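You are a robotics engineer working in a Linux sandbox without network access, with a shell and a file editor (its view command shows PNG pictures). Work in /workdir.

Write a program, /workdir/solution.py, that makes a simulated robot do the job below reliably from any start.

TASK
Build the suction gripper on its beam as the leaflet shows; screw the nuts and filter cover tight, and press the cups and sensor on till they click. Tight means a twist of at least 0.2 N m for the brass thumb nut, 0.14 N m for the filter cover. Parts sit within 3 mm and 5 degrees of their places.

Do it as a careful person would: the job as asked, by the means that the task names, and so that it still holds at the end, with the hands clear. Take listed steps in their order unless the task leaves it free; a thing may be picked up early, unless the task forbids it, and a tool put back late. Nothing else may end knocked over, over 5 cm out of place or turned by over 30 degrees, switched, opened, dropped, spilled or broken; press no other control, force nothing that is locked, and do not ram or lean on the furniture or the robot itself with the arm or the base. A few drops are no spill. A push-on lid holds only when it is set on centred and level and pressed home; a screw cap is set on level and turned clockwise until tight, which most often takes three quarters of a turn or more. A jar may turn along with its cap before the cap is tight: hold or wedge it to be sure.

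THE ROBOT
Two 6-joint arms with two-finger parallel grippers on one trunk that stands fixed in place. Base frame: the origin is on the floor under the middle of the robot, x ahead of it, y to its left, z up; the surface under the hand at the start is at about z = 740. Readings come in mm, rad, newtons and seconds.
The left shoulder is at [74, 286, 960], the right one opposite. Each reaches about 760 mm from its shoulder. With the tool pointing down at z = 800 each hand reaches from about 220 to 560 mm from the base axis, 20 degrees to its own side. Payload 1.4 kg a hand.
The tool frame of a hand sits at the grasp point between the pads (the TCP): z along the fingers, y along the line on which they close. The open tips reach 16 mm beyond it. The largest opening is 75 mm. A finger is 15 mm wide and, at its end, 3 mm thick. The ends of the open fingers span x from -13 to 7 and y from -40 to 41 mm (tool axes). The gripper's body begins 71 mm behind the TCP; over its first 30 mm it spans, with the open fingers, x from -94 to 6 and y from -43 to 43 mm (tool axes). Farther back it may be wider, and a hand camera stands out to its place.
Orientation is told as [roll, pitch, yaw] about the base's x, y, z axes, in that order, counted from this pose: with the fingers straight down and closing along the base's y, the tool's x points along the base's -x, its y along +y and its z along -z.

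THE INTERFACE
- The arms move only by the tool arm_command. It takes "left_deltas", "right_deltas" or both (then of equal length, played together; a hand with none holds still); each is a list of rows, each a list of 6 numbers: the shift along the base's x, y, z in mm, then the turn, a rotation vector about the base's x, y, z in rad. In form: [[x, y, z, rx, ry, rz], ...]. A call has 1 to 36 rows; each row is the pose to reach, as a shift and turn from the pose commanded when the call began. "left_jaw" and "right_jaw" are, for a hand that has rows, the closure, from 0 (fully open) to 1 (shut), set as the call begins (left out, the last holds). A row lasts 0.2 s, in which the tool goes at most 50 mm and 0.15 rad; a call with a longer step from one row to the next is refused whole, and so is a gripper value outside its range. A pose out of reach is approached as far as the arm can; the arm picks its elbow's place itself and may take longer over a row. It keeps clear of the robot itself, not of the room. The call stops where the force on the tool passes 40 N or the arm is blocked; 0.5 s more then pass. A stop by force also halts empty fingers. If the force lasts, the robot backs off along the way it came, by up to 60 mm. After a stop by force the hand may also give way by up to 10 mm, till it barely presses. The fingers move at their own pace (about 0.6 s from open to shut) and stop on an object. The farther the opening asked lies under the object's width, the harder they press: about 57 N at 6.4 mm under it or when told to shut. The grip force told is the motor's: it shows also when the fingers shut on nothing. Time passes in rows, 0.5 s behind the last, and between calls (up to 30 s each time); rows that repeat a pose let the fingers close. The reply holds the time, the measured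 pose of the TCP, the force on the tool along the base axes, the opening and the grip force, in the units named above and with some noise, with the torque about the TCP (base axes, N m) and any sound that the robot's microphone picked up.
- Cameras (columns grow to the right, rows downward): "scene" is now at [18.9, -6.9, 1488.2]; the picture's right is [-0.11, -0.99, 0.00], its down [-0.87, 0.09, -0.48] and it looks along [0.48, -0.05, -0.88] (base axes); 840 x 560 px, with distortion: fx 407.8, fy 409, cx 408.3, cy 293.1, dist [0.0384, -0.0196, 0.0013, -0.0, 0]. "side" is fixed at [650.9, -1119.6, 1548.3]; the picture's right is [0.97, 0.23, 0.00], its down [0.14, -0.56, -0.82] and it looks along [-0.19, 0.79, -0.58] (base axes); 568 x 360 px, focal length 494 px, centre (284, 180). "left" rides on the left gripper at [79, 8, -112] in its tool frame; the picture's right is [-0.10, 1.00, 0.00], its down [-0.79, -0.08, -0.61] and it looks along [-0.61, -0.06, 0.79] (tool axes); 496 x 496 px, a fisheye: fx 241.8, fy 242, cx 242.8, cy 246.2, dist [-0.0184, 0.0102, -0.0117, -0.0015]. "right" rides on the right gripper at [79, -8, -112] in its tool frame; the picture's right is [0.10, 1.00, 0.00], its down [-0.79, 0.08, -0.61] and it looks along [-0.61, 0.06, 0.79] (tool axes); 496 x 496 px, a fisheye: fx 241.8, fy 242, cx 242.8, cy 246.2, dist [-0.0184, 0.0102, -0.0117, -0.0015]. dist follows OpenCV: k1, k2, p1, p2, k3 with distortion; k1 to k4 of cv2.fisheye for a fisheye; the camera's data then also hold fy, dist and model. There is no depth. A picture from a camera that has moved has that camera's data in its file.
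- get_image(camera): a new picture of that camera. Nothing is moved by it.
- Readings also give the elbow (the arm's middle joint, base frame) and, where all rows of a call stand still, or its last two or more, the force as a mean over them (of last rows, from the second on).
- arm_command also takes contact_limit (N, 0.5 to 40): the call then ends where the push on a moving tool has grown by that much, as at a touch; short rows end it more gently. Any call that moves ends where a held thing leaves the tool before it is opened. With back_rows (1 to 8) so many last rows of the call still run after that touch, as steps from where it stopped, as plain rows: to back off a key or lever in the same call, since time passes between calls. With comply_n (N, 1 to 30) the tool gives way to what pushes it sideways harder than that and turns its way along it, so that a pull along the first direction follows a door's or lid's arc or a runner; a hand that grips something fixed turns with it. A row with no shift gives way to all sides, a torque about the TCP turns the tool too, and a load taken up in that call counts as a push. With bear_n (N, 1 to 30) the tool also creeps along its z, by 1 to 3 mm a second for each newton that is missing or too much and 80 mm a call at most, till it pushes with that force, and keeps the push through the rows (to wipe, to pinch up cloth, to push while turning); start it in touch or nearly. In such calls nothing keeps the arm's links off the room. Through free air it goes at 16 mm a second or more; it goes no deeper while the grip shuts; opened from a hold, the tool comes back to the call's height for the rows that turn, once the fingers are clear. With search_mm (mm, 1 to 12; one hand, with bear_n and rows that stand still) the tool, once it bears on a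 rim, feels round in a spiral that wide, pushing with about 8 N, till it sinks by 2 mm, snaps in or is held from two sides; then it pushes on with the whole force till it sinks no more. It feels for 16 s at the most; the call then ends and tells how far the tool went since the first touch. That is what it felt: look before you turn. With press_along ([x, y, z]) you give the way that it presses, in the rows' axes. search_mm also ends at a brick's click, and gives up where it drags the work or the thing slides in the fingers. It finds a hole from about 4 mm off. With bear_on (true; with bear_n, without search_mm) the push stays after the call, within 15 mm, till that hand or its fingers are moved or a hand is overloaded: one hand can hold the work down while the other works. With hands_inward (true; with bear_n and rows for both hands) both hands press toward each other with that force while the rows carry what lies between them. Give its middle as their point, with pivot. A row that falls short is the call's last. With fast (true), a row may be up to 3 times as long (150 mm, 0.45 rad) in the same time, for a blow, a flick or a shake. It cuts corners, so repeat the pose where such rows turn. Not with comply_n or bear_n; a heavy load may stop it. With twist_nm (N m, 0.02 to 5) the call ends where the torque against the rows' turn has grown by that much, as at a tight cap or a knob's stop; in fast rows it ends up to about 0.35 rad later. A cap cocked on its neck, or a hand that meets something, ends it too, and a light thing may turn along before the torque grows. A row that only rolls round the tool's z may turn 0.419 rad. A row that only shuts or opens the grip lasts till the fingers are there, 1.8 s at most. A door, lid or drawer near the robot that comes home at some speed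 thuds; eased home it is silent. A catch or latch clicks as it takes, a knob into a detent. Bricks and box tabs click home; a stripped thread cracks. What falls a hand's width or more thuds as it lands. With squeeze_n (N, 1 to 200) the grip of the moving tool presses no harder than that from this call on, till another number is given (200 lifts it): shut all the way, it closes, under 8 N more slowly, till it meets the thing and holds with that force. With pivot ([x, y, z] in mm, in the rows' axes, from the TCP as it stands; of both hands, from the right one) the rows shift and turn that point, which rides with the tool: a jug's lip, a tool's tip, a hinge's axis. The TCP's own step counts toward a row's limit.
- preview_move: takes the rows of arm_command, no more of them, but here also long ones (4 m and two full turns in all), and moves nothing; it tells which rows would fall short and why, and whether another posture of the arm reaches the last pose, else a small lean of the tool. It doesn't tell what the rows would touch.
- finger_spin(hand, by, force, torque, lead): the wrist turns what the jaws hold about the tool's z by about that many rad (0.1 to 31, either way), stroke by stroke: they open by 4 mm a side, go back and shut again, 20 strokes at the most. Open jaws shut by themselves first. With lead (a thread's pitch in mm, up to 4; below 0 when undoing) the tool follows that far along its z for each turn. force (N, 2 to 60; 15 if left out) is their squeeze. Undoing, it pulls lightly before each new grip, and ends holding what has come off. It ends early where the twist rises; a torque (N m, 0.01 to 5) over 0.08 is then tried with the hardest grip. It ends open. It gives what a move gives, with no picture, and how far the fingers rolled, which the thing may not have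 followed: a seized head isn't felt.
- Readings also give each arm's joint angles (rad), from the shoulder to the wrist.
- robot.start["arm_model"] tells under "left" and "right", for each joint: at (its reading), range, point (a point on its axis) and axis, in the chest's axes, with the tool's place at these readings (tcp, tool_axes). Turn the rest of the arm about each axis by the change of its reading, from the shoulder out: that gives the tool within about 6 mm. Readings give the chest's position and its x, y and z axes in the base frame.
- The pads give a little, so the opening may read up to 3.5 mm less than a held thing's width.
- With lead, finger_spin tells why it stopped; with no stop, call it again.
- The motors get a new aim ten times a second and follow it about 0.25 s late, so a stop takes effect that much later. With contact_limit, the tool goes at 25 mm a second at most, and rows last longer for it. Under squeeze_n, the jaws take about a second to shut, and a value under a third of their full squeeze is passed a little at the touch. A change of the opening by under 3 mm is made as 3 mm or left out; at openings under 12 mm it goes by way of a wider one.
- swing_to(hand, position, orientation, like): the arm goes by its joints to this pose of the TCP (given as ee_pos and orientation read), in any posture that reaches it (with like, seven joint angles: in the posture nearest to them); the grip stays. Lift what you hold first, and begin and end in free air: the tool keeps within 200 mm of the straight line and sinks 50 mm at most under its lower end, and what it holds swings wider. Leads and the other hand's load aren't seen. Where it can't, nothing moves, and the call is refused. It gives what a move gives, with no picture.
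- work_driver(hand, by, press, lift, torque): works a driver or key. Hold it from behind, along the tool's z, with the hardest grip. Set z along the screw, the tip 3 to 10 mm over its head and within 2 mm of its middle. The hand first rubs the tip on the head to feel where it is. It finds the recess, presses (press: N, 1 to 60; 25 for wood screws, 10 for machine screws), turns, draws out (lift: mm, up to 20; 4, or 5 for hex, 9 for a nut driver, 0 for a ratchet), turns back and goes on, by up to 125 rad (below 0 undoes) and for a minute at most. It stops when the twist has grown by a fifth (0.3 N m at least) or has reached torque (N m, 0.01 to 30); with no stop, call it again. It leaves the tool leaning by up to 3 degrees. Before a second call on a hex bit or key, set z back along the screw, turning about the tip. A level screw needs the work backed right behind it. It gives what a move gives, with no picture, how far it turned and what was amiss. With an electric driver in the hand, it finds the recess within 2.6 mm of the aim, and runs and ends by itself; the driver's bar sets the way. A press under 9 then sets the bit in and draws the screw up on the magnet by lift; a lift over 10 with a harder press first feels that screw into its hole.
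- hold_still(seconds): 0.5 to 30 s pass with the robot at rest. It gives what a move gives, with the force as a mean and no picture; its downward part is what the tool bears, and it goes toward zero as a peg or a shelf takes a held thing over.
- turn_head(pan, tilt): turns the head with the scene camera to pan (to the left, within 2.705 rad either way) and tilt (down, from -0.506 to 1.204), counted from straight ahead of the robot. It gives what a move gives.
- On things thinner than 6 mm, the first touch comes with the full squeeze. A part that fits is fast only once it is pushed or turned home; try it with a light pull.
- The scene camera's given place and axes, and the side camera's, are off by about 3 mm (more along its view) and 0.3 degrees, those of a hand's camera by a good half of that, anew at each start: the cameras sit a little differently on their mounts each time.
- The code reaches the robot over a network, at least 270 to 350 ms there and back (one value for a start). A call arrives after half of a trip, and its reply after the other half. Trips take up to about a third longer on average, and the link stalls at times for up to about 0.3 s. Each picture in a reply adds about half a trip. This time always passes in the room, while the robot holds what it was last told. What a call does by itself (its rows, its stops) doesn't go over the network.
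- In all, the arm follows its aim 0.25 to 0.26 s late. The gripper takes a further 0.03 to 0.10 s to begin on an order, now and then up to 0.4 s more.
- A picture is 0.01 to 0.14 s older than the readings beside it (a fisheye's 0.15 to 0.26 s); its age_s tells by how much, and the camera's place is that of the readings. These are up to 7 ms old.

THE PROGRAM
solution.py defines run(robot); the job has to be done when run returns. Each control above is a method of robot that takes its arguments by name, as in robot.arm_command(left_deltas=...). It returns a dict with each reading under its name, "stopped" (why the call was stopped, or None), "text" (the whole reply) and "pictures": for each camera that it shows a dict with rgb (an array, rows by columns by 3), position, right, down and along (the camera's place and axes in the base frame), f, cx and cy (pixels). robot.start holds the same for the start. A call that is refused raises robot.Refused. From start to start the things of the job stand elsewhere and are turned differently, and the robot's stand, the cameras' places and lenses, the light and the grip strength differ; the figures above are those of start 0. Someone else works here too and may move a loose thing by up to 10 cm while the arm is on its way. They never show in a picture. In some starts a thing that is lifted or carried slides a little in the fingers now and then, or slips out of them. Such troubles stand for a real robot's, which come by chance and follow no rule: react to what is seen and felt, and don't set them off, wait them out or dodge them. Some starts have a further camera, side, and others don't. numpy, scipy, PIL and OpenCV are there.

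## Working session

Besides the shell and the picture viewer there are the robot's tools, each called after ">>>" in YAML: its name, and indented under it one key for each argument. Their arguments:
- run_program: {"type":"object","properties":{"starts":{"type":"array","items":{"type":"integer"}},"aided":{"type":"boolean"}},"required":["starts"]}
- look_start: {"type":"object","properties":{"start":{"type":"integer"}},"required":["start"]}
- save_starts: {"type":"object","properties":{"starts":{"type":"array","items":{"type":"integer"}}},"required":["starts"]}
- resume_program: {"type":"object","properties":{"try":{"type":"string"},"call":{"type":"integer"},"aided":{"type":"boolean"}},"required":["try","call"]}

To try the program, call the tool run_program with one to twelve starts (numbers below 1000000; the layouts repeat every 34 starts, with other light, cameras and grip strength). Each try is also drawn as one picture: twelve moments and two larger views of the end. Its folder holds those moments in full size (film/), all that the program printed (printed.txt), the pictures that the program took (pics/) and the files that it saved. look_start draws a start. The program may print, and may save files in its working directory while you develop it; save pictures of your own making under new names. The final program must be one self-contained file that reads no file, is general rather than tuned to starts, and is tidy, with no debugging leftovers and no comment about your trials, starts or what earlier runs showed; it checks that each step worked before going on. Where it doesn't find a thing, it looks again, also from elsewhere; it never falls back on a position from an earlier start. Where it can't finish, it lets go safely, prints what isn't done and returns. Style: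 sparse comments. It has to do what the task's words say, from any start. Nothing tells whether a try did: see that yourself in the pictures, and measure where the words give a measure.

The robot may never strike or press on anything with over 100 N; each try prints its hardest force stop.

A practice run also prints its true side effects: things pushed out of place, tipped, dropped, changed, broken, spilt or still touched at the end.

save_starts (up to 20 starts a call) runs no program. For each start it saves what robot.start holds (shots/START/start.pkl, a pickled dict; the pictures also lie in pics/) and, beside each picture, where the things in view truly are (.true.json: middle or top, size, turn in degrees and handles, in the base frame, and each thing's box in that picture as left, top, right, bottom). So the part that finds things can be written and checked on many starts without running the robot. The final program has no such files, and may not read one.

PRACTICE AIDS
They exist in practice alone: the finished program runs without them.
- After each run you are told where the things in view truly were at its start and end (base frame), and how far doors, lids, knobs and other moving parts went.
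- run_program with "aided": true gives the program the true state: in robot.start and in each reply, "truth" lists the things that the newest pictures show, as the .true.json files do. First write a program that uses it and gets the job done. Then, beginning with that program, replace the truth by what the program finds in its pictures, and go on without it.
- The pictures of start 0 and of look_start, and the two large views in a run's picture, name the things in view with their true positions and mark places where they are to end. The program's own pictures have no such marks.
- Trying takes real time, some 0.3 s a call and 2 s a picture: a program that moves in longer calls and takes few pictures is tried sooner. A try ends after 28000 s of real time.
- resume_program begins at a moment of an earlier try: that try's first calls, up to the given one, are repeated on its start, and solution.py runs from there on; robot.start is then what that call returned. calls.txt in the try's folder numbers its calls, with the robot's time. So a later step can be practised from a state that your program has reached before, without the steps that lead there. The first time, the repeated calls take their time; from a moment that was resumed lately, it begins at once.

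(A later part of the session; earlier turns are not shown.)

```bash
cd /workdir; sed -n 1,340p src/60_job*
```

```text
# ---------------------------------------------------------------- the job

SQUEEZE = {"cross arm": 200, "nut": 30, "cup": 200, "filter": 15, "cover": 25, "sensor": 30}
CUP_HOLD = 20.5     # opening that holds a cup without closing its bore
# Height over the seat on top of the pin, the drop that tells it has entered, the push and the turns to feel with.
Feel = namedtuple("Feel", "rise drop force angles")
FEEL = {
    "cross arm": Feel(STUD_TOP - BEAM_TOP, 5.0, 3, (0.2, -0.2, 0.1, 0)),
    "nut": Feel(12.5, 3.0, 3, (0.2, -0.15, 0.2, 0)),
    "cup": Feel(NIPPLE_TOP - NIPPLE_FOOT, 2.6, 0, ()),
    "filter": Feel(FILTER_PIN - FILTER_SEAT, 2.5, 3, (0.15, -0.15, 0)),
    "cover": Feel(FILTER_SEAT - COVER_SEAT, -1.5, 3, (0.2, -0.2, 0)),
    "sensor": Feel(SENSOR_PIN - BEAM_TOP, 3.0, 3, (0.07, -0.07, 0.04, 0)),
}
LOOSE_HEIGHT = {"cross arm": 2, "nut": 9, "cup": 4.5, "filter": 2.5, "cover": 9, "sensor": 7}   # when just set on
TIGHT = {"nut": 0.2, "cover": 0.14}


class Search:
    """Where a hole may lie from where it is seen, along and across the hand's heading; each miss narrows it."""

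    STEP = 0.125
    OFFSETS = np.stack(np.meshgrid(np.arange(-5, 5.1, STEP), np.arange(-3, 3.1, STEP), indexing="ij"), -1)

    def __init__(self, middle, spread, reach):
        self.odds, self.reach = (1 + norm((self.OFFSETS - middle) / spread, axis=-1)**2 / 4)**-3, reach

    def aim(self):
        return self.OFFSETS[lowest_index(-cv2.GaussianBlur(self.odds, (0, 0), 0.7 * self.reach / self.STEP))]

    def miss(self, offset):
        self.odds *= 1 - 0.85 * np.exp(-(norm(self.OFFSETS - offset, axis=-1) / self.reach)**4)


class Job:
    def __init__(self, robot):
        self.robot, self.arms, self.world = robot, [Arm(robot, name) for name in SIDE], None
        self.unparked, self.active = list(self.arms), None
        self.held = self.hold = self.hold_doubt = self.handle = None
        self.bias, self.sought, self.last_seen = {}, 0, None

    # ---- moving

    def park(self, arm):
        target = tool_pose((270, -330 * SIDE[arm.name], 980), 0, 0.1)
        if self.world is None:
            arm.glide(target)
        else:
            self.fly(arm, target)
        self.unparked.remove(arm)

    def travel(self, arm, target, opening=None):
        for other in [other for other in self.unparked if other is not arm]:
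            self.park(other)
        self.unparked, self.active = [arm], arm
        self.fly(arm, target, opening)

    def fly(self, arm, target, opening=None):
        """Lifts the hand, swings it over whatever lies between and lowers it to the target."""
        start, centre, relief = arm.tool, shoulder(arm.name), Relief(self.world)
        cloud = hand_cloud(arm.name, round(max(arm.opening, opening or 0)))
        if self.held:
            cloud = np.vstack([cloud, apply(self.hold, self.held.shape.edges(UP)[0])])
        a, b = (bearing(T[:3, 3] - centre) for T in (start, target))
        A, B, step = turned(start, -a, centre), turned(target, -b, centre), gap(start, target)
        turn = yaw_of(B) - yaw_of(A)
        shares = np.linspace(0, 1, int(max(norm(step[:3]) / 25, norm(step[3:]) / 0.1, abs(turn) / 0.1)) + 2)
        path = np.array([self.reachable(arm, turned(blend(A, B, t, turn), a + t * (b - a), centre), cloud) for t in shares])
        need = maximum_filter1d(path[:, 2, 3] + 16 - relief.headroom(path, cloud), 5)
        need = np.minimum(np.maximum.accumulate(need), np.maximum.accumulate(need[::-1])[::-1])
        path = [self.reachable(arm, raised(T, max(z - T[2, 3], 0)), cloud) for T, z in zip(path, need)]
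        if path[0][2, 3] > start[2, 3] + 8:
            arm.glide(raised(start, min(25, path[0][2, 3] - start[2, 3])), path[0], speed=110, free=False)
        if path[-1][2, 3] > target[2, 3] + 8:
            arm.glide(*path[1:], opening=opening)
            arm.glide(target, speed=110)
        else:
            arm.glide(*path[1:-1], target, opening=opening)

    def reachable(self, arm, T, cloud):
        """The pose, moved off the wall and toward or from the shoulder as far as it has to be."""
        T = shifted(T, [0, min(self.world.wall - 12 - apply(T, cloud)[:, 1].max(), 0), 0])
        way = unit((T[:3, 3] - shoulder(arm.name)) * [1, 1, 0])
        shifts = np.arange(0, 150, 3).repeat(2) * np.tile([-1, 1], 50)
        poses = shifted(np.tile(T, (len(shifts), 1, 1)), np.outer(shifts, way))
        return poses[np.minimum(arm.slack(poses), 0.12).argmax()]

    def rise(self, arm, height, opening=None):
        cloud = hand_cloud(arm.name, round(arm.opening))
        arm.glide(raised(arm.tool, height / 2), self.reachable(arm, raised(arm.tool, height), cloud),
                  speed=60, opening=opening, free=False)

    # ---- looking

    def follow(self):
        if self.held:
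            self.held.T = self.active.tool @ self.hold

    def look(self, arm):
        view = arm.picture()
        view.balance(self.world.beam.p)
        self.follow()
        C0 = view.C
        marks = self.world.marks
        view.score = arm.calibrate(view, marks, self.world.bodies(*marks) + [self.held] * bool(self.held))
        note('look', arm.name, view.score, deg(gap(C0, view.C)))
        self.follow()
        return view

    def find_beam(self):
        score, beam = find_beam(View(self.robot.start["pictures"]["scene"]))
        for pan in (0.0, -0.3, 0.3):
            if score > 0.45:
                break
            for arm in list(self.unparked):
                self.park(arm)
            self.robot.turn_head(pan=pan, tilt=1.0)
            score, beam = find_beam(View(self.robot.get_image(camera="scene")["pictures"]["scene"]))
        note('beam', score, beam and beam.p)
        if score < 0.35:
            raise Trouble("the beam was not found")
        return beam

    def survey(self, shift=0.0):
        """Pictures of the whole table from both hands."""
        views, beam = [], self.world.beam.p
        for arm in sorted(self.arms, key=lambda arm: arm not in self.unparked):
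            side = -SIDE[arm.name]
            stations = [(-150, 170, 960, -0.2, 5), (-190, 310, 940, 0, -8), (-190, 80, 940, -0.3, -8), (-50, 170, 900, -0.9, 25),
                        (-40, 170, 900, 0.6, 25), (10, 310, 920, 0, 12), (0, 90, 910, -0.4, 15)]
            for x, y, z, heading, lean in stations:
                poses = [tool_pose((beam[0] + x, beam[1] + side * y, z), side * (heading + shift), rad(more))
                         for more in range(lean, 50, 3)]
                self.travel(arm, next((T for T in poses if arm.slack(T) > 0.3), max(poses, key=arm.slack)), 75)
                view = self.look(arm)
                snap('survey', view, [self.world.beam])
                view = view if view.score else self.look(arm)
                if view.score:
                    views.append(view)
        if len(views) < 4:
            raise Trouble("the hands' cameras do not find the beam")
        return views

    def begin(self):
        beam = self.find_beam()
        for arm in self.arms:
            score, seat = arm.seat_camera(View(self.robot.start["pictures"][arm.name]))
            note('seat', arm.name, score)
            arm.seat = seat if score > 0.35 else arm.seat
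        if self.arms[0] in self.unparked:
            self.park(self.arms[0])
        self.world = World(beam)
        views = self.survey()
        self.world.map_table(views)
        self.world.search(views)

    def inspect(self, point):
        """Close pictures of a place from three sides."""
        relief, views = Relief(self.world), []
        point = np.r_[point[:2], TABLE + 125]
        tables = [(rate(arm, relief, point, HEADINGS, 75) + 0.5 * (arm is not self.active), arm) for arm in self.arms]
        costs, arm = min(tables, key=lambda table: table[0].min())
        while not np.isfinite(costs.min()) and point[0] > 200:
            point = point - [25, 0, 0]
            costs = rate(arm, relief, point, HEADINGS, 75)
        costs = costs + 2 * lean_cost(LEANS + rad(18))
        for _ in range(3):
            i, k = lowest_index(costs)
            if np.isfinite(costs[i, k]):
                self.travel(arm, grasp_pose(point, HEADINGS[i], LEANS[k]), 75)
                views.append(self.look(arm))
                snap('inspect', views[-1], self.world.loose + self.world.fitted, self.world.bodies())
            costs = costs + 10 * np.exp(-(wrap(HEADINGS - HEADINGS[i]) / rad(40))**2)[:, None]
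        return views

    def find_missing(self, kind):
        """Looks for lost parts: where one was last seen, then all over the table."""
        def lost():
            return sum(map(self.world.missing, NEEDED))

        if lost() > self.sought or self.world.missing(kind):
            if self.last_seen is not None:
                self.world.search(self.inspect(self.last_seen))
            for shift in (0.3, -0.3):
                if lost() > self.sought or self.world.missing(kind):
                    self.world.search(self.survey(shift))
        self.sought, self.last_seen = lost(), None

    def refit(self, arm, view, part):
        """Fits a loose part anew in a view. Returns whether it is still there."""
        S = np.diag([part.doubt, part.doubt, 0.1] + [1e-4 if part.upright else 0.03] * 2
                    + [1e-4 if part.upright and part.kind in ROUND else 0.03 * part.doubt])**2
        S[:3, :3] += arm.doubt_at(view, part.centre)
        others = self.world.around(part)
        fit = view.fit([part], others, S, (6, 4, 3, 2, 2), part.centre)
        if fit.score < 0.55:
            S[:2, :2] += 25 * np.eye(2)
            wide = view.fit([part], others, S, (14, 10, 6, 4, 3, 2, 2), part.centre)
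            fit = wide if wide.score > fit.score + 0.12 else fit
        note('  refit', part.kind, fit.score, int(fit.count), deg(fit.x), part.centre)
        snap('refit', view, [part.moved(fit.D)], others)
        if self.world.absent(view, part, fit):
            return False
        if fit.score > 0.25 and fit.count > 15:
            part.T, part.doubt = fit.D @ part.T, min(part.doubt, 0.8)
        return True

    def lose(self, part, view):
        self.world.loose.remove(part)
        self.last_seen = part.centre
        for found in self.world.search([view]):
            found.doubt = 3.0
        raise Trouble(f"the {part.kind} is not where it was")

    def sight(self, arm, seat=None):
        """Measures how the held part sits in the fingers, and where a cup's pin is."""
        view, part = self.look(arm), self.held
        others, R, across = self.world.around(part), np.kron(np.eye(2), arm.tool[:3, :3]), arm.tool[:3, 1]
        slips = np.array([np.r_[0.7 * UP, 0, 0, 0], np.r_[0.3 * across, 0, 0, 0], np.r_[0, 0, 0, 0.012 * across]])
        S = R @ self.hold_doubt @ R.T + slips.T @ slips + np.diag([0.08] * 3 + [0.003] * 3)**2
        fit = view.fit([part], others, S, (5, 3, 3, 2), part.centre)
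        note('  held', part.kind, fit.score, int(fit.count), deg(fit.x), arm.opening)
        if fit.score < 0.55:
            wide = S + np.diag([1.5] * 3 + [0.02] * 3)**2 + (slips.T * [20, 1, 200]) @ slips
            starts = [np.r_[0, 0, dz, turn * across] for dz in (0, -4, 4) for turn in (0, -0.15, 0.15)]
            slid = max((view.fit([part], others, wide, (10, 7, 5, 3, 3, 2), part.centre, x) for x in starts), key=lambda f: f.score)
            note('  slid?', slid.score, int(slid.count), deg(slid.x))
            if slid.score > max(fit.score + 0.15, 0.45):
                fit, S = slid, wide
        snap('held', view, [part.moved(fit.D)], others)
        if self.world.absent(view, part, fit):
            self.held, self.last_seen = None, part.centre if arm.slip is None else arm.slip
            raise Trouble(f"the {part.kind} is not in the fingers")
        if fit.score > 0.25:
            part.T, S = fit.D @ part.T, np.linalg.inv(np.linalg.inv(S) + fit.info)
        self.hold, self.hold_doubt, arm.slip = inv(arm.tool) @ part.T, R.T @ S @ R, None
        if seat is not None and seat.kind == "cup":
            pin, ray = Body(PIN, pose(None, seat.home[:3, 3])), unit(seat.home[:3, 3] - view.eye)
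            pin_fit = max((view.fit([pin], [part], [1.0] * 3 + [1e-4] * 3, (4, 3, 3), start=np.r_[side * across, 0, 0, 0])
                           for side in (0, -1.5, 1.5)), key=lambda f: f.score)
            note('  pin', pin_fit.score, int(pin_fit.count), pin_fit.x[:3] @ rz(yaw_of(arm.tool)))
            shift = pin_fit.x[:3] - ray * (ray @ pin_fit.x[:3])
            seat.T = shifted(seat.home, shift * (pin_fit.score > 0.55 and pin_fit.count > 8))

    def measure(self, arm, seat):
        """Fits a part that was set on its seat. Returns its height over the seat, or None where it isn't there."""
        view, others = self.look(arm), self.world.around(seat)
        spread = [0.6, 0.6, 3, 0.04, 0.04, 1e-4 if seat.kind in ROUND else 0.03]
        if seat.kind == "cross arm":
            spread[3:5] = 0.02, 0.02
        starts = [np.r_[0, 0, dz, 0, 0, 0] for dz in (0, -3, 3)]
        fit = max((view.fit([seat], others, spread, (5, 3, 2, 2), start=x) for x in starts), key=lambda f: f.score)
        snap('measure', view, [seat.moved(fit.D)], others)
        note('  measure', seat.kind, fit.score, int(fit.count), deg(gap(seat.home, fit.D @ seat.T)))
        if self.world.absent(view, seat, fit):
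            return None
        seat.T = fit.D @ seat.T if fit.score > 0.2 else seat.T
        return seat.p[2] - seat.home[2, 3]

    # ---- handling

    def pick(self, move):
        part, arm, handle = move.part, move.hold.arm, move.hold.handle

        def grasp():
            point, headings = closings(part, handle)
            return grasp_pose(point, headings[abs(wrap(headings - move.heading)).argmin()], move.lean)

        def in_sight(height):
            eye = (raised(grasp(), height) @ arm.mount)[:3, 3]
            return np.mean(cast([part] + self.world.around(part), eye, unit(inner - eye))[2] == 0)

        inner = apply(part.T, part.shape.centre + 0.7 * (part.shape.hull - part.shape.centre))
        heights = [h for h in (45, 65, 85, 105) if h == 45 or arm.slack(raised(grasp(), h)) > 0.06]
        over = max(heights, key=lambda h: min(in_sight(h), 0.75))
        cloud = hand_cloud(arm.name, round(move.hold.opening))
        self.travel(arm, self.reachable(arm, raised(grasp(), over), cloud), move.hold.opening)
        for height in (13, 0):
            view, before = self.look(arm), part.centre
            if not self.refit(arm, view, part):
                self.lose(part, view)
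            if self.world.recheck(view, part.centre, part):
                self.last_seen = part.centre
                self.world.search([view])
                raise Trouble("a part nearby has been moved")
            if norm(part.centre - before) > 4 and Relief(self.world, part).clearance(grasp()[None], cloud)[0] < 1.5:
                raise Trouble(f"no room for the fingers at the {part.kind}")
            lead = [raised(grasp(), min(over - 5, 40))] if norm(part.centre - before) > 3 and height else []
            arm.glide(*lead, raised(grasp(), height), speed=80 if height else 50)
        arm.settle(grasp(), (1.0, 1.0, 0.8, 0.02), GRIP)
        note('at grasp', deg(gap(grasp(), arm.tool)))
        soft = part.kind == "cup"
        arm.grip(CUP_HOLD if soft else 0, 6, squeeze_n=SQUEEZE[part.kind])
        for _ in range(3):
            if soft and abs(arm.opening - CUP_HOLD + 0.2) > 0.45:
                arm.grip(CUP_HOLD + 7)
                arm.grip(CUP_HOLD, 5)
        note('closed', arm.opening, arm.reply[arm.name + '_grip_force'], true_of(part))
        if not soft and not handle.width - 4.5 < arm.opening < handle.width + 3:
            arm.grip(move.hold.opening)
            part.doubt = 4.0
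            raise Trouble(f"the fingers did not take the {part.kind}")
        self.world.loose.remove(part)
        self.held, self.handle, self.hold = part, handle, self.squared(part, handle, inv(arm.tool) @ part.T)
        self.hold_doubt, arm.slip = np.diag([1.4, 0.8, 1.2, 0.02, 0.025, 0.02])**2, None

    @staticmethod
    def squared(part, handle, hold):
        """A part's pose in the tool's axes once the fingers have centred it and turned it square."""
        R, point = hold[:3, :3], apply(hold, handle.point)
        if handle.axis is None:
            R = expm(-np.arcsin(R[1, 2]) * unit(np.cross(R[:, 2], [0, 1, 0]))) @ R
            R = R @ rz(np.arctan2(-R[1, 0], R[1, 1])) if part.kind in ROUND else R
        else:
            across = R[:, handle.axis] * np.sign(R[1, handle.axis])
            R = expm(np.cross(across, [0, 1, 0])) @ R
        return pose(R, point * [1, 0, 1] - R @ handle.point)

    def release(self, arm, opening):
        arm.relax()
        self.follow()
        self.held = None
        arm.grip(opening, 4)

    def put(self, move):
        arm, part = move.hold.arm, self.held

        def goal(height):
            T = grasp_pose(np.r_[move.spot, TABLE], move.end_heading, move.end_lean)
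            return raised(T, TABLE + height - apply(T @ self.hold, part.shape.hull)[:, 2].min())

        self.travel(arm, goal(20))
        self.sight(arm)
        arm.glide(goal(2.5), speed=50)
        arm.settle(goal(2), (3, 3, 1, 0.05), GRIP, 3)
        arm.send(arm.dip_commands(apply(arm.tool, GRIP), 3))
        note('put', apply(arm.tool @ self.hold, part.shape.hull)[:, 2].min(), arm.force)
        self.release(arm, move.hold.opening)
```

```bash
cd /workdir; sed -n 341,700p src/60_job*
```

```text
        R = part.T[:3, :3]
        if part.kind in ROUND and abs(R[2, 2]) < 0.7:
            R = rz(bearing(R[:, 2])) @ ry(rad(84 if part.kind == "cup" else 90))
        else:
            k = abs(R[2]).argmax()
            axis = np.cross(R[:, k] * np.sign(R[2, k]), UP)
            R = expm(unit(axis) * np.arcsin(norm(axis))) @ R
        swing = 0.6 * (R - part.T[:3, :3]) @ part.shape.centre
        part = self.world.resting(part.kind, R, (part.centre + swing)[:2])
        part.doubt = 3.0
        self.world.loose.append(part)
        self.rise(arm, 40)
        view = self.look(arm)
        if not self.refit(arm, view, part):
            self.lose(part, view)
        part.doubt = 2.5

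    def goal(self, move, height, offset=(0, 0)):
        """The tool's pose that has the held part over its seat, offset along and across the heading."""
        seat, grip = move.seat, inv(self.hold)
        if seat.kind in ROUND:
            S = pose(rz(move.end_heading - yaw_of(grip)), seat.p)
        else:
            S = min((seat.T @ pose(rz(turn)) for turn in (0, np.pi)), key=lambda S: abs(wrap(yaw_of(S @ grip) - move.end_heading)))
        return shifted(S @ grip, rz(move.end_heading) @ [*offset, height])

    @property
    def foot(self):
        return apply(self.active.tool, self.hold[:3, 3])

    def standing(self, move):
        """The held part's foot from its seat: along the heading, across it and up."""
        return (self.foot - move.seat.p) @ rz(move.end_heading)

    def tap(self, move, offset):
        """Lowers a cup on its pin by the shoulder alone. Returns where it came down, or None if it went on."""
        arm, feel = move.hold.arm, FEEL["cup"]
        slant = arm.slant(self.foot)
        stray = slant @ rz(move.end_heading)[:2, :2]
        for _ in range(3):
            hover = self.goal(move, feel.rise + 2.5, offset + 3 * stray)
            arm.settle(hover, (0.25, 0.25, 1.2, 0.025), self.hold[:3, 3], 5, slant)
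            self.sight(arm, move.seat)
            *over, height = self.standing(move)
            tried = over - stray * (height - feel.rise + 0.5)
            if norm(tried - offset) < 0.4:
                break
        note('hover', offset, tried, self.standing(move), np.degrees(self.held.T[:3, 2] @ rz(move.end_heading))[:2], true_of(self.held))
        arm.send(arm.dip_commands(self.foot, height - feel.rise + 5.5))
        note('dipped', self.standing(move), arm.force @ rz(move.end_heading))
        self.sight(arm, move.seat)
        *over, height = self.standing(move)
        note('TAP', offset, tried, self.standing(move), np.degrees(self.held.T[:3, 2] @ rz(move.end_heading))[:2], true_of(self.held))
        if height < feel.rise - feel.drop and norm(over) < 3:
            return None
        self.lift_off(move)
        return tried

    def lift_off(self, move):
        arm = move.hold.arm
        for _ in range(3):
            short = FEEL[move.seat.kind].rise + 2.5 - self.standing(move)[2]
            if short > 1:
                arm.send(arm.dip_commands(self.foot, -short))
        arm.relax()

    def twirl(self, move, offset):
        """Works the held part onto its pin. Returns where it came down, or None if it went on."""
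        arm, kind, feel = move.hold.arm, move.seat.kind, FEEL[move.seat.kind]
        arm.glide(self.goal(move, feel.rise + 3.2, offset), speed=40)
        for again in (True, False):
            arm.settle(self.goal(move, feel.rise + 1.8, offset + [0.4, 0]), (0.4, 0.35, 0.8, 0.02), self.hold[:3, 3], 5)
            if again:
                self.sight(arm)
        note('hover', offset, self.standing(move), np.degrees(self.held.T[:3, 2] @ rz(move.end_heading))[:2], true_of(self.held))
        arm.twirl(self.goal(move, feel.rise, offset), self.foot, 2.3, feel.force, feel.angles)
        note('twirl', kind, self.standing(move), arm.force @ rz(move.end_heading), arm.opening)
        entered = self.standing(move)[2] < feel.rise - feel.drop
        if entered and kind in ("cross arm", "filter", "sensor"):
            for height, force in ((9, 4), (0, 4), (0, 7), (0, 12))[kind != "cross arm":]:
                if force < 10 or self.standing(move)[2] > LOOSE_HEIGHT[kind]:
                    arm.push(self.goal(move, height), self.foot, force)
                note('push', self.standing(move), arm.force @ rz(move.end_heading))
            entered = self.standing(move)[2] < LOOSE_HEIGHT[kind] + 1.5
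        if entered:
            return None
        self.rise(arm, max(feel.rise + 4 - self.standing(move)[2], 4))
        return offset

    def insert(self, move):
        """Feels the held part onto its pin and lets it go there."""
        arm, seat, kind = move.hold.arm, move.seat, move.seat.kind
        seat.T, snaps, clear = seat.home, arm.snaps, 29 if kind == "cover" else FEEL[kind].rise
        self.travel(arm, self.goal(move, clear + 14))
        self.sight(arm, seat)
        if kind in ("cover", "cup"):
            arm.glide(self.goal(move, clear + 4.5, (0.8, 0)), speed=40)
            self.sight(arm, seat)
        if kind == "cover":
            arm.settle(self.goal(move, clear + 3), (0.8, 0.8, 1.5, 0.02), self.hold[:3, 3])
        bias = self.bias.setdefault((arm.name, kind), np.array([0.6 * (kind != "cup"), 0]))
        search = Search(bias, (0.9, 0.35), 0.6) if kind == "cup" else Search(bias, (1.6, 0.8), 1.4)
        for _ in range(14 if kind == "cup" else 10):
            offset = search.aim()
            missed = self.tap(move, offset) if kind == "cup" else self.twirl(move, offset)
            if missed is None:
                break
            search.miss(missed)
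        else:
            raise Trouble(f"the {kind} does not find its pin")
        bias += 0.4 * (offset - bias)
        probe_note(self, move)
        clicked = kind == "sensor" and (arm.snaps > snaps or arm.snap_down(self.foot))
        self.release(arm, self.handle.width + 12)
        seat.T, seat.filled = raised(seat.home, {"nut": 6, "cover": 6, "cup": 1.5, "sensor": 3 * (not clicked)}.get(kind, 0)), True
        self.rise(arm, 32)
        height = self.measure(arm, seat)
        if height is None or height > LOOSE_HEIGHT[kind] or tilt_of(seat.T) > (0.06 if kind == "cross arm" else 0.2):
            self.examine(seat)
        if clicked or kind in ("cross arm", "filter"):
            seat.T, seat.fast = seat.home, True

    def examine(self, seat):
        """Looks at a doubtful part from all sides, and counts it loose or lost unless it sits on its seat."""
        views, others, tried = self.inspect(seat.p), self.world.around(seat), []
        for height in (0, 4, 8, FEEL[seat.kind].rise):
            part = Part(seat.kind, raised(seat.home, height))
            spread = [1.0, 1.0, 2.0, 0.05, 0.05, 1e-4 if seat.kind in ROUND else 0.04]
            locate(views, part, others, spread, (5, 3, 2))
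            tried.append((locate(views, part, others, spread, (3, 2)), part))
        score, part = max(tried, key=lambda t: t[0])
        off = gap(seat.home, part.T)
        note('examine', seat.kind, score, deg(off))
        if score > 0.35 and off[2] < LOOSE_HEIGHT[seat.kind] and norm(off[:2]) < 2.5 and tilt_of(part.T) < 0.17:
            seat.T = part.T
            return
        seat.filled, seat.T, self.last_seen = False, seat.home, seat.p
        if score > 0.35:
            self.world.loose.append(part)
        else:
            self.world.search(views)
        raise Trouble(f"the {seat.kind} does not sit on its seat")

    def screw(self, seat):
        handle = HANDLES[seat.kind][0]
        opening, home = handle.width + 13, seat.home[:3, 3]
        arm, lean, first, last = Planner(self.world, self.arms).sweep(seat, opening)
        sweep, middle, feed = first - last, (first + last) / 2, (1.0 if seat.kind == "nut" else 1.6) / (2 * np.pi)
        note('screw', seat.kind, arm.name, np.degrees([lean, first, last]))

        def at(heading):
            return grasp_pose(home + UP * (height + handle.point[2]), heading, lean)

        def turn(to, opening, wait, force=0.0, **options):
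            heading = middle + wrap(yaw_of(arm.tool) - middle)
            reply = arm.stroke(at(heading), home, to - heading, opening, wait, force, **options)
            return reply["stopped"], wrap(yaw_of(arm.tool) - middle) + middle - heading

        def measured():
            arm.grip(opening, 3)
            found = self.measure(arm, seat)
            if found is None:
                self.rise(arm, 35)
                self.examine(seat)
            return np.clip(seat.p[2] - home[2], 0, 9)

        height, budget = np.clip(seat.p[2] - home[2], 0, 9), 12 * 2 * np.pi
        self.travel(arm, raised(at(first), 35), opening)
        height = measured()
        arm.glide(at(first), speed=50)
        arm.settle(at(first), point=GRIP)
        unseen = 0.0
        while budget > 0:
            stopped, angle = turn(last, 0, 5, 3 * (height > 4.5), squeeze_n=20, twist_nm=0.15)
            note('stroke', np.degrees(angle), (apply(arm.tool, GRIP) - home) @ rz(middle), arm.force, arm.twist_about(home), arm.opening, height)
            budget, unseen, height = budget - sweep, unseen - angle, max(height + feed * angle, 0)
            if stopped or unseen > (2.5 if height > 4.5 else 7):
                arm.relax()
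                height, unseen = measured(), 0.0
            if stopped and height > 2.5:
                turn(middle, opening, 1)
                turn(first, 0, 5, squeeze_n=20)
            elif stopped:
                turn(min(middle + rad(25), first), opening, 1)
                arm.settle(at(yaw_of(arm.tool)), (0.7, 0.7, 1, 0.03), GRIP)
                seat.fast = self.tighten(arm, home, 1.5 * TIGHT[seat.kind] + 0.13 + 0.15 * np.sin(abs(lean)))
                arm.relax()
                if seat.fast:
                    break
            turn(first, opening, 3)
        arm.grip(opening, 3)
        self.rise(arm, 32)
        height = self.measure(arm, seat)
        seat.fast = seat.fast and height is not None and height < 2.5
        if not seat.fast:
            self.examine(seat)
            raise Trouble(f"the {seat.kind} is not tight")
        seat.T = seat.home

    @staticmethod
    def tighten(arm, centre, torque):
        """Turns in small steps with the hardest grip. Returns whether the torque was reached."""
        arm.grip(0, 6, squeeze_n=200)
        start, twists = arm.tool, [0]
        for angle in rad(np.arange(4, 49, 4)):
            reply = arm.send(arm.commands_for([turned(start, -angle, centre)])[0] * 4)
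            twists.append(arm.twist_about(centre))
            note('  tighten', np.degrees([angle, yaw_of(arm.tool) - yaw_of(start)]), twists[-1], arm.force, arm.opening)
            if reply["stopped"] or np.mean(twists[-2:]) > torque or twists[-1] > torque + 0.1:
                return not reply["stopped"]
        return False

    def press(self, seat):
        """Presses a part home with the shut fingers."""
        top = seat.shape.hull[:, 2].max()
        arm, heading, lean = Planner(self.world, self.arms).stance(seat.home[:3, 3] + UP * top, 0, TIP, seat)
        note('press', seat.kind, arm.name, np.degrees([heading, lean]))

        ahead = np.interp(lean, rad([0, 10, 30, 50]), [-4, -3.5, -1.5, 2]) if seat.kind == "cup" else 0

        def above(height):
            point = np.r_[seat.home[:2, 3], seat.p[2] + top + height] + rz(heading)[:, 0] * ahead
            return grasp_pose(point, heading, lean, TIP)

        self.travel(arm, above(18))
        arm.grip(0, 4, squeeze_n=10)
        self.look(arm)
        arm.glide(above(3), speed=40)
        arm.settle(above(2), (0.8, 0.6, 1, 0.03), TIP)
        note('above', (apply(arm.tool, TIP) - seat.home[:3, 3]) @ rz(heading), seat.p[2] - seat.home[2, 3])
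        arm.send(arm.dip_commands(apply(arm.tool, TIP), 3))
        note('touch', (apply(arm.tool, TIP) - seat.home[:3, 3]) @ rz(heading))
        seat.fast = arm.snap_down(apply(arm.tool, TIP))
        self.rise(arm, 20)
        arm.grip(50, 3)
        seat.T = seat.home
        height = self.measure(arm, seat)
        note('pressed', seat.fast, height, true_of(seat))
        if not seat.fast or height is None:
            seat.fast = False
            self.examine(seat)
            raise Trouble(f"the {seat.kind} did not click")
        seat.T = seat.home

    # ---- the whole

    def step(self, kind):
        """Does the next thing toward fitting all parts of a kind."""
        for seat in self.world.fitted:
            if not seat.fast and seat.kind in TIGHT:
                return self.screw(seat)
            if not seat.fast and seat.kind in ("cup", "sensor"):
                return self.press(seat)
        self.find_missing(kind)
        if not any(part.kind == kind for part in self.world.loose):
            raise Trouble(f"no {kind} was found")
        move = Planner(self.world, self.arms).next_move(kind)
        if move.part is None:
            self.world.loose = [part for part in self.world.loose if part.kind != kind]
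            raise Trouble(f"no {kind} can be reached")
        note('=====', describe(move))
        self.pick(move)
        return self.put(move) if move.seat is None else self.insert(move)

    def recover(self):
        """Lifts the hand clear and sets down what it still holds."""
        arm = self.active
        arm.unsettle(0.08)
        arm.relax()
        try:
            self.rise(arm, 30)
        except Trouble:
            self.last_seen, self.held = arm.tool[:3, 3], None
            arm.grip(min(arm.opening + 12, 75))
            self.rise(arm, 30)
        if self.held:
            self.sight(arm)
            move = Planner(self.world, self.arms).unloading(arm, self.held, self.handle)
            if move.part is None:
                raise Trouble(f"no place for the {self.held.kind}")
            note('===== unload', describe(move))
            self.put(move)

    def build(self):
        self.begin()
        for kind in NEEDED:
            setbacks, steps, shaken = 0, 0, False
            while shaken or not all(seat.fast for seat in self.world.seats if seat.kind == kind):
                checkpoint(self, shaken)
                try:
                    steps += 1
                    if shaken:
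                        self.recover()
                    else:
                        self.step(kind)
                    shaken = False
                except (Trouble, self.robot.Refused) as trouble:
                    note('TROUBLE', repr(trouble))
                    setbacks, shaken = setbacks + 1, True
                    if setbacks > 8 + 2 * NEEDED[kind]:
                        raise Trouble(str(trouble))
                if steps > 40 + 12 * NEEDED[kind]:
                    raise Trouble(f"the {kind} takes too many tries")

    def withdraw(self):
        """Lets go of anything held, low over the table, and takes the hands away."""
        for _ in range(3):
            try:
                if self.held:
                    self.recover()
                for arm in list(self.unparked):
                    self.park(arm)
                return
            except (Trouble, self.robot.Refused):
                continue


def run(robot):
    robot = tap(robot)
    job = Job(robot)
    job = restored(job)
    try:
        job.build()
    except (Trouble, robot.Refused) as trouble:
        print("Stopped:", trouble)
    job.withdraw()
    left = [seat.kind for seat in job.world.seats if not seat.fast] if job.world else list(NEEDED)
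    print("Not done: " + ", ".join(left) if left else "The suction gripper is built.")
```

```bash
cd /workdir; cat build.py; cat dev/hook.py 2>/dev/null | head -120; cat dev/x/x1.py; cat tmp/h1.py; cat tmp/h2.py; ls dev dev/x
```

```text
"""build.py            -> dev/prog.py only
   build.py dev [RESUME] -> solution.py that loads src + hook (development only)
   build.py FILE       -> the same with FILE appended
   build.py final      -> self-contained solution.py"""
import glob,sys,hashlib,re
src=''.join(open(f).read() for f in sorted(glob.glob('/workdir/src/*.py')))
mode=sys.argv[1] if len(sys.argv)>1 else None
full=src+open('/workdir/dev/hook.py').read()+(open(mode).read() if mode not in(None,'final','dev') else '')
if len(sys.argv)>2: full+=f'\nRESUME={sys.argv[2]!r}\n'
open('/workdir/dev/prog.py','w').write(full)
if mode=='final':
    out=''.join(l for l in src.splitlines(True) if not re.match(r'\s*(note|snap|checkpoint|probe_note)\(|\s*robot = tap\(|\s*job = restored\(|\s*C0 = ',l))
    compile(out,'solution.py','exec');open('/workdir/solution.py','w').write(out)
elif mode:
    f='/workdir/dev/builds/b%s.py'%hashlib.md5(full.encode()).hexdigest()[:8];open(f,'w').write(full)
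    open('/workdir/solution.py','w').write(f'''import importlib.util,sys
spec=importlib.util.spec_from_file_location('prog',{f!r});prog=sys.modules['prog']=importlib.util.module_from_spec(spec);spec.loader.exec_module(prog)
run=prog.guarded
''')

# ======== development hook
import pickle,sys,time
np.set_printoptions(precision=2,suppress=True,linewidth=200)
LOG=open('log.txt','a',buffering=1) if os.path.basename(os.getcwd())[:3].isdigit() else sys.stdout
class Tap:
    def __init__(s,robot,n=0):
        s.r=robot;s.start=robot.start;s.Refused=robot.Refused;s.n=n;s.t=0;s.truth=robot.start.get('truth');s.f=open('calls.pkl','wb')
        pickle.dump(('start',{},dict(robot.start)),s.f)
    def __getattr__(s,name):
        if name.startswith('__'): raise AttributeError(name)
        def call(**kw):
            r=getattr(s.r,name)(**kw);s.n+=1;s.t=r.get('t',s.t);s.truth=r.get('truth',s.truth)
            pickle.dump((name,kw,dict(r)),s.f);s.f.flush()
            extra=[f'{k}={v}' for k,v in r.items() if v is not None and not k.startswith(('left_','right_','chest','head')) and 'joints allow' not in k and k not in('t','text','pictures','truth','stops so far')]
            if extra and name!='get_image': note('   !',*extra)
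            return r
        return call
    def __reduce__(s): return (int,())
TAP=[None]
def note(*a):
    t=TAP[0];print(f'{t.n:4d} {t.t:6.1f}' if t else '',*[np.round(x,2) if isinstance(x,(float,np.ndarray)) else x for x in a],file=LOG)
def overlay(view,bodies,others=(),k=2):
    im=cv2.resize((255*np.clip(view.image[:,:,::-1]/255.,0,1)**.9).astype(np.uint8),None,fx=k,fy=k,interpolation=cv2.INTER_CUBIC)
    for b in bodies:
        P,G,g,w=view.outline([b],[o for o in list(bodies)+list(others) if o is not b])
        if not len(P): continue
        uv,n=view.lens.across(inv(view.C),P,G);d,q=match(view.image,uv,n,g,2.5)
        for u,a,c in zip(uv,d,q): cv2.circle(im,tuple(np.round(k*(u+.5)-.5).astype(int)),1 if k>2 else 0,(0,255,0) if c>0 and abs(a)<.7 else (0,255,255) if c>0 else (0,0,255),-1)
    return im[::-1,::-1].copy() if view.lens.fisheye else im
def snap(tag,view,bodies=(),others=()):
    os.makedirs('v',exist_ok=True);im=view.image;view.image=np.clip(im,0,400).astype(np.float16)
    pickle.dump((view,[b.T for b in bodies],[b.shape for b in bodies],[Body(b.shape,b.T) for b in others]),open(f'v/{TAP[0].n:04d}_{tag.replace(" ","_")}.pkl','wb'));view.image=im
def deg(x): return np.r_[x[:3],np.degrees(x[3:])]
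def guarded(robot):
    import traceback
    try: run(robot)
    except Exception as e:
        traceback.print_exc(file=LOG);print('EXC',repr(e)[:200])
NAMES={'blue cross arm':'cross arm','white filter element':'filter','brass thumb nut':'nut','red suction cup':'cup'}
RESUME=None
def tap(robot):
    TAP[0]=Tap(robot);return TAP[0]
def restored(job):
    if not RESUME: return job
    j,n=pickle.load(open('/workdir/runs/'+RESUME,'rb'));j.robot=job.robot;job.robot.n=n;j.begin=lambda:None
    for a in j.arms: a.robot=job.robot
    for p in j.world.loose+j.world.seats: p.shape=SHAPES[p.kind]
    return j
def checkpoint(job,shaken):
    if shaken: return
    job.__dict__.pop('begin',None);os.makedirs('ck',exist_ok=True)
    pickle.dump((job,TAP[0].n),open(f'ck/{TAP[0].n}.pkl','wb'));note('checkpoint','cpu',round(time.process_time()))
def true_of(b):
    T=[t for t in TAP[0].truth or [] if norm(np.array(t['centre'][:2])-b.centre[:2])<15 and NAMES.get(t['name'])==b.kind]
    return [(t['centre'],t['tilt'],t['yaw'],t['foot_top_z']) for t in T]
def describe(m): return f"{m.cost:5.1f} {m.part.kind:9s} at {m.part.centre[:2].round()} tilt {np.degrees(tilt_of(m.part.T)):.0f} {m.hold.arm.name} h{m.hold.handle.point,m.hold.handle.axis,m.hold.handle.lift} o{m.hold.opening:.0f} pick({np.degrees(wrap(m.heading)):.0f},{np.degrees(m.lean):.0f}) -> {'SEAT '+str(m.seat.p[:2].round()) if m.seat else m.spot} ({np.degrees(wrap(m.end_heading)):.0f},{np.degrees(m.end_lean):.0f})"
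def probe_note(job,move): pass
def my_start():
    b=os.path.basename(os.getcwd());return int(b.split('start')[1].split('_')[0]) if 'start' in b else int(os.environ.get('START',0))

# ---- experiment: one cross arm, its nut and cups; or filter, cover, sensor
T0=time.time();N0=my_start();CUPS=N0%34 not in (3,10,11,2)
def open_seats(self,kind):
    S=[s for s in self.world.seats if s.kind==kind and not s.filled];bars=[b for b in self.world.fitted if b.kind=='cross arm']
    near=[s for s in S if any(abs(s.p[1]-b.p[1])<20 for b in bars)]
    return near or S if kind in('nut','cup') else S
Planner.open_seats=open_seats;Planner.rescue=lambda s,m:None
def probe_note(job,move):
    if move.seat.kind!='cup': return
    rng=np.random.default_rng(TAP[0].n);b=job.bias[move.hold.arm.name,'cup'].copy();on=True
    for k in range(8):
        if on: job.lift_off(move)
        on=job.tap(move,b+rng.normal(size=2)*[1.1,.6]) is None
    search=Search(b,(.9,.35),.6)
    for k in range(10):
        if on: return
        m=job.tap(move,search.aim());on=m is None
        if not on: search.miss(m)
    raise Trouble('lost the pin')
def mapping(job):
    rng=np.random.default_rng(1);out=[]
    for k in range(500):
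        arm=job.arms[k%2];side=-SIDE[arm.name];y=side*rng.uniform(-120,420);z=rng.choice([752,765,790,830,880]);lean=rad(rng.uniform(-35,45))
        h=bearing(np.array([230,y])-shoulder(arm.name)[:2])+rad(rng.uniform(-130,130))
        Ts=[tool_pose((x,y,z),h,lean) for x in np.linspace(380,170,36)];sl=arm.slack(np.array(Ts))
        Ts=[T for T,s in zip(Ts,sl) if s>.05]
        if len(Ts)<5: continue
        try: r=job.robot.r.preview_move(**{arm.name+'_deltas':[gap(arm.aim,T).tolist() for T in Ts]})
        except Exception as e: r={'text':repr(e)}
        out.append((arm.name,Ts,r['text']));pickle.dump(out,open('map.pkl','wb'))
def build(self):
    self.begin()
    if N0==3: 
        for arm in list(self.unparked): self.park(arm)
        mapping(self)
    for kind,n in ([('cross arm',1),('nut',1),('cup',2)] if CUPS else [('filter',1),('cover',1),('sensor',1)]):
        setbacks,shaken=0,False
        while shaken or sum(s.fast for s in self.world.seats if s.kind==kind)<n:
            checkpoint(self,shaken)
            if time.time()-T0>45*60 or setbacks>4: break
            try:
                self.recover() if shaken else self.step(kind)
                shaken=False
            except (Trouble,self.robot.Refused) as trouble:
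                note('TROUBLE',repr(trouble));setbacks,shaken=setbacks+1,True
    note('END real min',(time.time()-T0)/60)
Job.build=build
import sys,glob;sys.path.insert(0,'/workdir/dev')
from replay import *
import prog
sys.modules['prog']=prog
def cases(run):
    job,_=pickle.load(open(sorted(glob.glob(f'/workdir/runs/{run}/ck/*.pkl'))[0],'rb'));B=job.world.beam.T
    x0=round((B[0,3]-442.7)/50)*50+442.7;y0=27.6 if B[1,3]>0 else -22.4
    snaps={int(f.split('/')[-1][:4]):f for f in glob.glob(f'/workdir/runs/{run}/v/*_held.pkl')};op={};cup=0
    for i,(name,kw,r) in enumerate(records(run)):
        for h in SIDE:
            if h+'_opening' in r: op[h]=r[h+'_opening']
            if kw.get('squeeze_n')==200 and kw.get(h+'_jaw',1)<.9: cup=i
        if i in snaps:
            v,Ts,shapes,others=pickle.load(open(snaps[i],'rb'));v.image=v.image.astype(np.float32)
            if shapes[0].solids[0].paint!='red': continue
            b=Body(SHAPES['cup'],Ts[0])
            for t in r['truth']:
                c=apply(B,np.array(t['centre'])-[x0,y0,740])
                if 'cup' in t['name'] and norm(c-b.centre)<8 and t['tilt']<6: yield cup,i,v,b,others,c,op[kw['camera']]
if __name__=='__main__':
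    out={}
    for n in [0,12,4,5,7,9,13,1]:
        for cup,i,v,b,o,c,op in cases(f'035_start{n}'): out.setdefault((n,cup),[]).append((i,v,b,o,c,op))
    out={k:L[:10] for k,L in out.items()};pickle.dump(out,open('/workdir/tmp/held.pkl','wb'))
    for k,L in out.items():
        R=[]
        for i,v,b,o,c,op in L:
            ray=unit(b.centre-v.eye);f=v.fit([b],o,[5,5,5,.03,.03,1e-4],(4,3,3,2,2),b.centre);m=b.moved(f.D)
            R.append([(b.centre-c)@ray,(m.centre-c)@ray,f.score,op,np.degrees(np.arcsin(-ray[2])),(b.centre-c)@unit(np.cross(ray,UP))])
        R=np.array(R);print(k,len(R),'kalman',R[:,0].mean().round(1),'free',R[:,1].mean().round(1),R[:,1].std().round(1),'score,open,elev,side',R[:,2:].mean(0))
import sys,glob;sys.path.insert(0,'/workdir/dev')
from prog import *
from show import sheet
D=pickle.load(open('/workdir/tmp/held.pkl','rb'));ims=[]
for k in [(1,253),(13,385),(9,185),(4,174),(7,184),(0,174),(12,409),(5,188)]:
    i,v,b,o,c,op=D[k][1];ray=unit(b.centre-v.eye)
    b=Body(b.shape,shifted(b.T,-ray*np.mean([(x[2].centre-x[4])@ray for x in D[k][:3]])))
    f=v.fit([b],o,np.diag([1,1,1,.001,.001,1e-8])-np.pad(.9999*np.outer(ray,ray),(0,3)),(4,3,3,2),b.centre);b=b.moved(f.D)
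    im=overlay(v,[b],o,6);u=v.lens.size-1-v.project(b.centre);im=cv2.getRectSubPix(im,(440,480),tuple(float(x) for x in 6*u+[0,30]))
    cv2.putText(im,f'{k} {op}',(5,18),0,.6,(0,255,255),2);ims.append(im)
cv2.imwrite('/workdir/tmp/a.png',sheet(ims,4))
dev:
__pycache__
ba.py
builds
calls.py
cam.py
data.py
ex.py
hook.py
kin.py
lib.py
loc.py
mock.py
mod.py
plot.py
prog.py
refine.py
replay.py
rv.py
show.py
sv.py
top.py
vis.py
x

dev/x:
x1.py
```

View /workdir/start0/pics/000_scene.png

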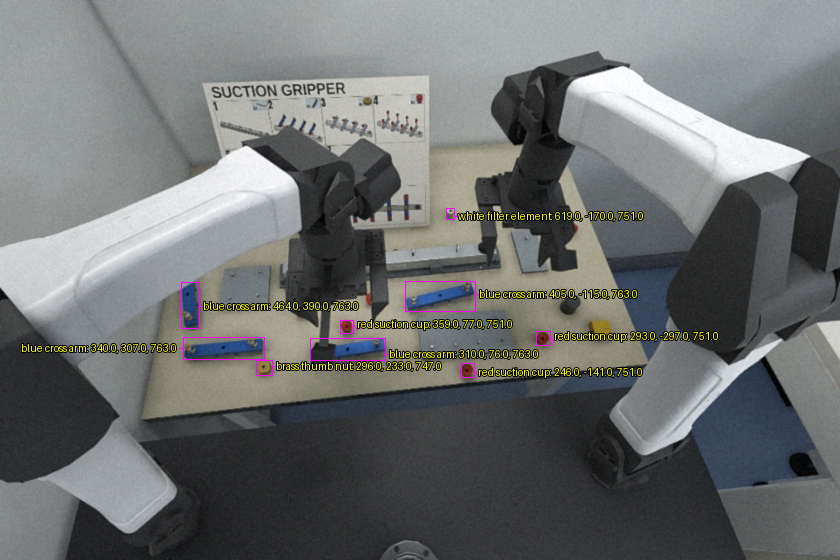

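```bash
cd /workdir; ls exp runs | tr '\n' ' '; grep -l search_mm exp/* dev/builds/* 2>/dev/null | head; grep -c search_mm runs/*/calls.txt | grep -v ':0'
```

```text
exp: common.py e1.py e10.py e11.py e12.py e13.py e14.py e15.py e16.py e17.py e18.py e19.py e2.py e20.py e3.py e4.py e5.py e6.py e7.py e8.py e9.py  runs: 002_start1 004_start0 005_start0 006_start0 007_start1 007_start12 007_start3 007_start4 008_start0 008_start1 008_start2 008_start3 009_start0 010_start0 011_start0 012_start0 013_start0 014_start0 015_start0 016_start0 017_start0 018_start0 019_start0 020_start0 021_start0 022_start0 023_start0 024_start0 025_start0 026_start0 027_start0 028_start0 029_start0 030_start0 031_start0 032_start0 033_start1 033_start11 033_start16 033_start2 033_start4 033_start7 034_start0 034_start10 034_start7 034_start8 035_start0 035_start1 035_start10 035_start11 035_start12 035_start13 035_start2 035_start3 035_start4 035_start5 035_start7 035_start9 exp/common.py
exp/e3.py
dev/builds/b8e2b7c11.py
```

```bash
cd /workdir; cat dev/replay.py dev/sv.py dev/show.py; python3 tmp/h1.py
```

```text
"""replay(run, n) yields (call index, arm, reply) for each hand picture of a recorded run"""
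import sys;sys.path.insert(0,'/workdir/dev')
from prog import *
class Stub:
    def __init__(s,start): s.start=start;s.next=None
    def get_image(s,camera): return s.next
def records(run):
    f=open(f'/workdir/runs/{run}/calls.pkl','rb')
    while True:
        try: yield pickle.load(f)
        except EOFError: return
def replay(run,n):
    it=records(run);start=next(it)[2];robot=Stub(start);job=Job(robot)
    score,beam=find_beam(View(start['pictures']['scene']));job.world=World(beam)
    for a in job.arms:
        s,seat=a.seat_camera(View(start['pictures'][a.name]));a.seat=seat if s>.35 else a.seat
    def gen():
        for i,(name,kw,r) in enumerate(it,1):
            if i>n: return
            for a in job.arms:
                if a.name+'_deltas' in kw: a.take(r)
            if name=='get_image' and kw['camera'] in SIDE:
                robot.next=r;yield i,job.arms[list(SIDE).index(kw['camera'])],r
    return job,gen()
"""sv.py RUN "glob,glob" [k] [cols] [crop around first body, px] : overlays of saved views -> tmp/a.png"""
import sys,glob;sys.path.insert(0,'/workdir/dev')
from prog import *
from show import sheet
k=float(sys.argv[3]) if len(sys.argv)>3 else 2;cols=int(sys.argv[4]) if len(sys.argv)>4 else 3;crop=int(sys.argv[5]) if len(sys.argv)>5 else 0
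ims=[]
for f in sorted(sum((glob.glob(f'/workdir/runs/{sys.argv[1]}/v/{g}.pkl') for g in sys.argv[2].split(',')),[])):
    v,Ts,shapes,others=pickle.load(open(f,'rb'));v.image=v.image.astype(np.float32);B=[Body(s[0],T,s[1]) if isinstance(s,tuple) else Body(s,T) for s,T in zip(shapes,Ts)]
    im=overlay(v,B if len(sys.argv)<7 else [],[o for o in others if all(norm(o.p-b.p)>1e-6 for b in B)],k)
    if crop:
        u=v.project(apply(B[0].T,B[0].shape.centre));u=(v.lens.size-1-u if v.lens.fisheye else u)
        im=cv2.getRectSubPix(im,(int(2*crop*k),int(2*crop*k)),tuple(float(x) for x in k*u))
    cv2.putText(im,f.split('/')[-1][:-4],(5,18),0,.6,(0,255,255),2);ims.append(im)
cv2.imwrite('/workdir/tmp/a.png',sheet(ims,cols))
import sys,pickle,cv2,numpy as np
def sheet(ims,cols):
    h=max(i.shape[0] for i in ims);w=max(i.shape[1] for i in ims)
    ims=[cv2.copyMakeBorder(i,0,h-i.shape[0],0,w-i.shape[1],0) for i in ims]
    while len(ims)%cols: ims.append(ims[0]*0)
    return np.vstack([np.hstack(ims[i:i+cols]) for i in range(0,len(ims),cols)])
if __name__=='__main__':
    L=pickle.load(open(sys.argv[1]+'/log.pkl','rb'))
    idx=eval(sys.argv[2]); sc=float(sys.argv[3]); cols=int(sys.argv[4])
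    crop=eval(sys.argv[5]) if len(sys.argv)>5 else (0,0,9999,9999)
    ims=[]
    for i in idx:
        im=L[i]['pic']['rgb'][:,:,::-1]
        if L[i]['cam'] in('left','right'): im=im[::-1,::-1]
        im=im[crop[1]:crop[3],crop[0]:crop[2]]
        im=cv2.resize(im,None,fx=sc,fy=sc,interpolation=cv2.INTER_CUBIC)
        cv2.putText(im,f"{i} {L[i]['tag']}",(5,20),0,.6,(0,255,255),2); ims.append(im)
    cv2.imwrite('/workdir/tmp/a.png',sheet(ims,cols))
(0, 174) 10 kalman 0.2 free 0.8 1.2 score,open,elev,side [ 0.77 20.36 32.91 -0.25]
(0, 515) 10 kalman -0.7 free -0.4 1.7 score,open,elev,side [ 0.8  20.8  41.46 -0.11]
(12, 228) 10 kalman -0.3 free -0.1 1.8 score,open,elev,side [ 0.8  20.5  40.46 -0.11]
(12, 409) 10 kalman -1.2 free -2.0 1.2 score,open,elev,side [ 0.72 20.68 46.28  0.09]
(4, 174) 10 kalman 0.4 free 1.1 2.0 score,open,elev,side [ 0.83 21.02 22.56 -1.1 ]
(5, 188) 10 kalman -0.3 free -0.3 0.7 score,open,elev,side [ 0.69 20.67 40.15  0.52]
(5, 359) 2 kalman 1.6 free 1.7 0.4 score,open,elev,side [ 0.69 20.3  36.19 -0.21]
(5, 451) 6 kalman 1.1 free 0.7 0.7 score,open,elev,side [ 0.66 20.55 37.3   0.12]
(7, 184) 10 kalman 1.1 free 2.4 0.5 score,open,elev,side [ 0.75 20.56 32.81 -0.39]
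(7, 362) 10 kalman 0.7 free 1.8 1.2 score,open,elev,side [ 0.7  20.28 33.53  0.25]
(9, 185) 6 kalman 4.3 free 3.7 0.8 score,open,elev,side [ 0.8  20.6  32.97 -0.43]
(9, 355) 10 kalman 3.6 free 2.0 0.7 score,open,elev,side [ 0.76 21.1  32.67 -0.27]
(9, 532) 10 kalman 1.6 free 2.3 0.4 score,open,elev,side [ 0.77 20.32 36.14 -0.33]
(9, 734) 10 kalman 1.8 free 2.0 0.6 score,open,elev,side [ 0.75 21.23 34.05 -0.29]
(9, 884) 10 kalman 1.5 free 3.2 1.6 score,open,elev,side [ 0.76 20.78 27.64 -0.33]
(13, 385) 10 kalman 2.5 free 2.4 0.3 score,open,elev,side [ 0.86 20.22 20.27 -0.53]
(13, 664) 8 kalman -0.9 free 1.1 1.1 score,open,elev,side [ 0.75 20.78 22.16 -0.2 ]
(1, 206) 3 kalman 0.0 free 3.2 0.4 score,open,elev,side [ 0.85 18.6  21.58 -0.9 ]
(1, 253) 10 kalman 3.4 free 3.6 0.6 score,open,elev,side [ 0.89 20.27 21.3   0.15]
(1, 430) 6 kalman 4.1 free 5.4 0.5 score,open,elev,side [ 0.87 18.8  22.52  0.57]
```

```bash
cd /workdir; cat exp/e3.py; grep -n search_mm exp/common.py; python3 tmp/h2.py
```

```text
exec(open('/workdir/exp/common.py').read())
def reading_dir(a,point,d):
    dq=np.linalg.solve(a.jacobian(point),np.r_[d,0,0,0])
    return unit((jacobian(a.name,a.q)@dq)[:3])
def text(r): note('TEXT',' | '.join(l for l in r['text'].split('\n') if not l.startswith(('chest','head','truth')) )[:1500])
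def run(robot):
    robot=TAP[0]=Tap(robot);j=load(robot,'012_start0/ck74.pkl')
    a=j.arms['left'];b=nearest(j,'cross arm',(310,76))
    hold=pick(j,a,b,19,rad(20),22)
    seat=lambda:j.beam.T@pose(rz(np.pi/2),(0,46,BEAM_TOP-8))
    hold,goal=aim(j,a,b,hold,seat,STUD_TOP-BEAM_TOP);state(a,b,hold,seat,'hover')
    j.held=(b,hold);save(j)
    text(robot.preview_move(left_deltas=[[0,0,0,0,0,0]]))
    text(robot.preview_move(left_deltas=[[500,0,0,0,0,0]]))
    note('aim',a.aim[:3,3],'read',forward(a.name,a.q)[:3,3])
    r=a.send([a.rest_command()]*3,bear_n=10,search_mm=4,press_along=reading_dir(a,b.p,-UP).tolist());text(r);state(a,b,hold,seat,'searched')
    note('aim',a.aim[:3,3],'read',forward(a.name,a.q)[:3,3])
    text(robot.preview_move(left_deltas=[[500,0,0,0,0,0]]))
    r=robot.hold_still(seconds=1);a.take(r);state(a,b,hold,seat,'still')
    r=robot.arm_command(left_deltas=[[0,0,0,0,0,0]]*3,left_jaw=.5);a.take(r);text(r);state(a,b,hold,seat,'opened')
    r=robot.arm_command(left_deltas=[[0,0,10*k,0,0,0] for k in range(1,7)]);a.take(r);state(a,b,hold,seat,'up')
    b.T=seat();v=look(j,a,'after');refit(j,v,b,[2,2,3,.03,.03,.05],tag='placed');note('seat err',deg(gap(seat(),b.T)))
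86:    return a.send([a.rest_command()]*3,bear_n=force,search_mm=mm,press_along=reading_dir(a,b.p,-UP).tolist())
```

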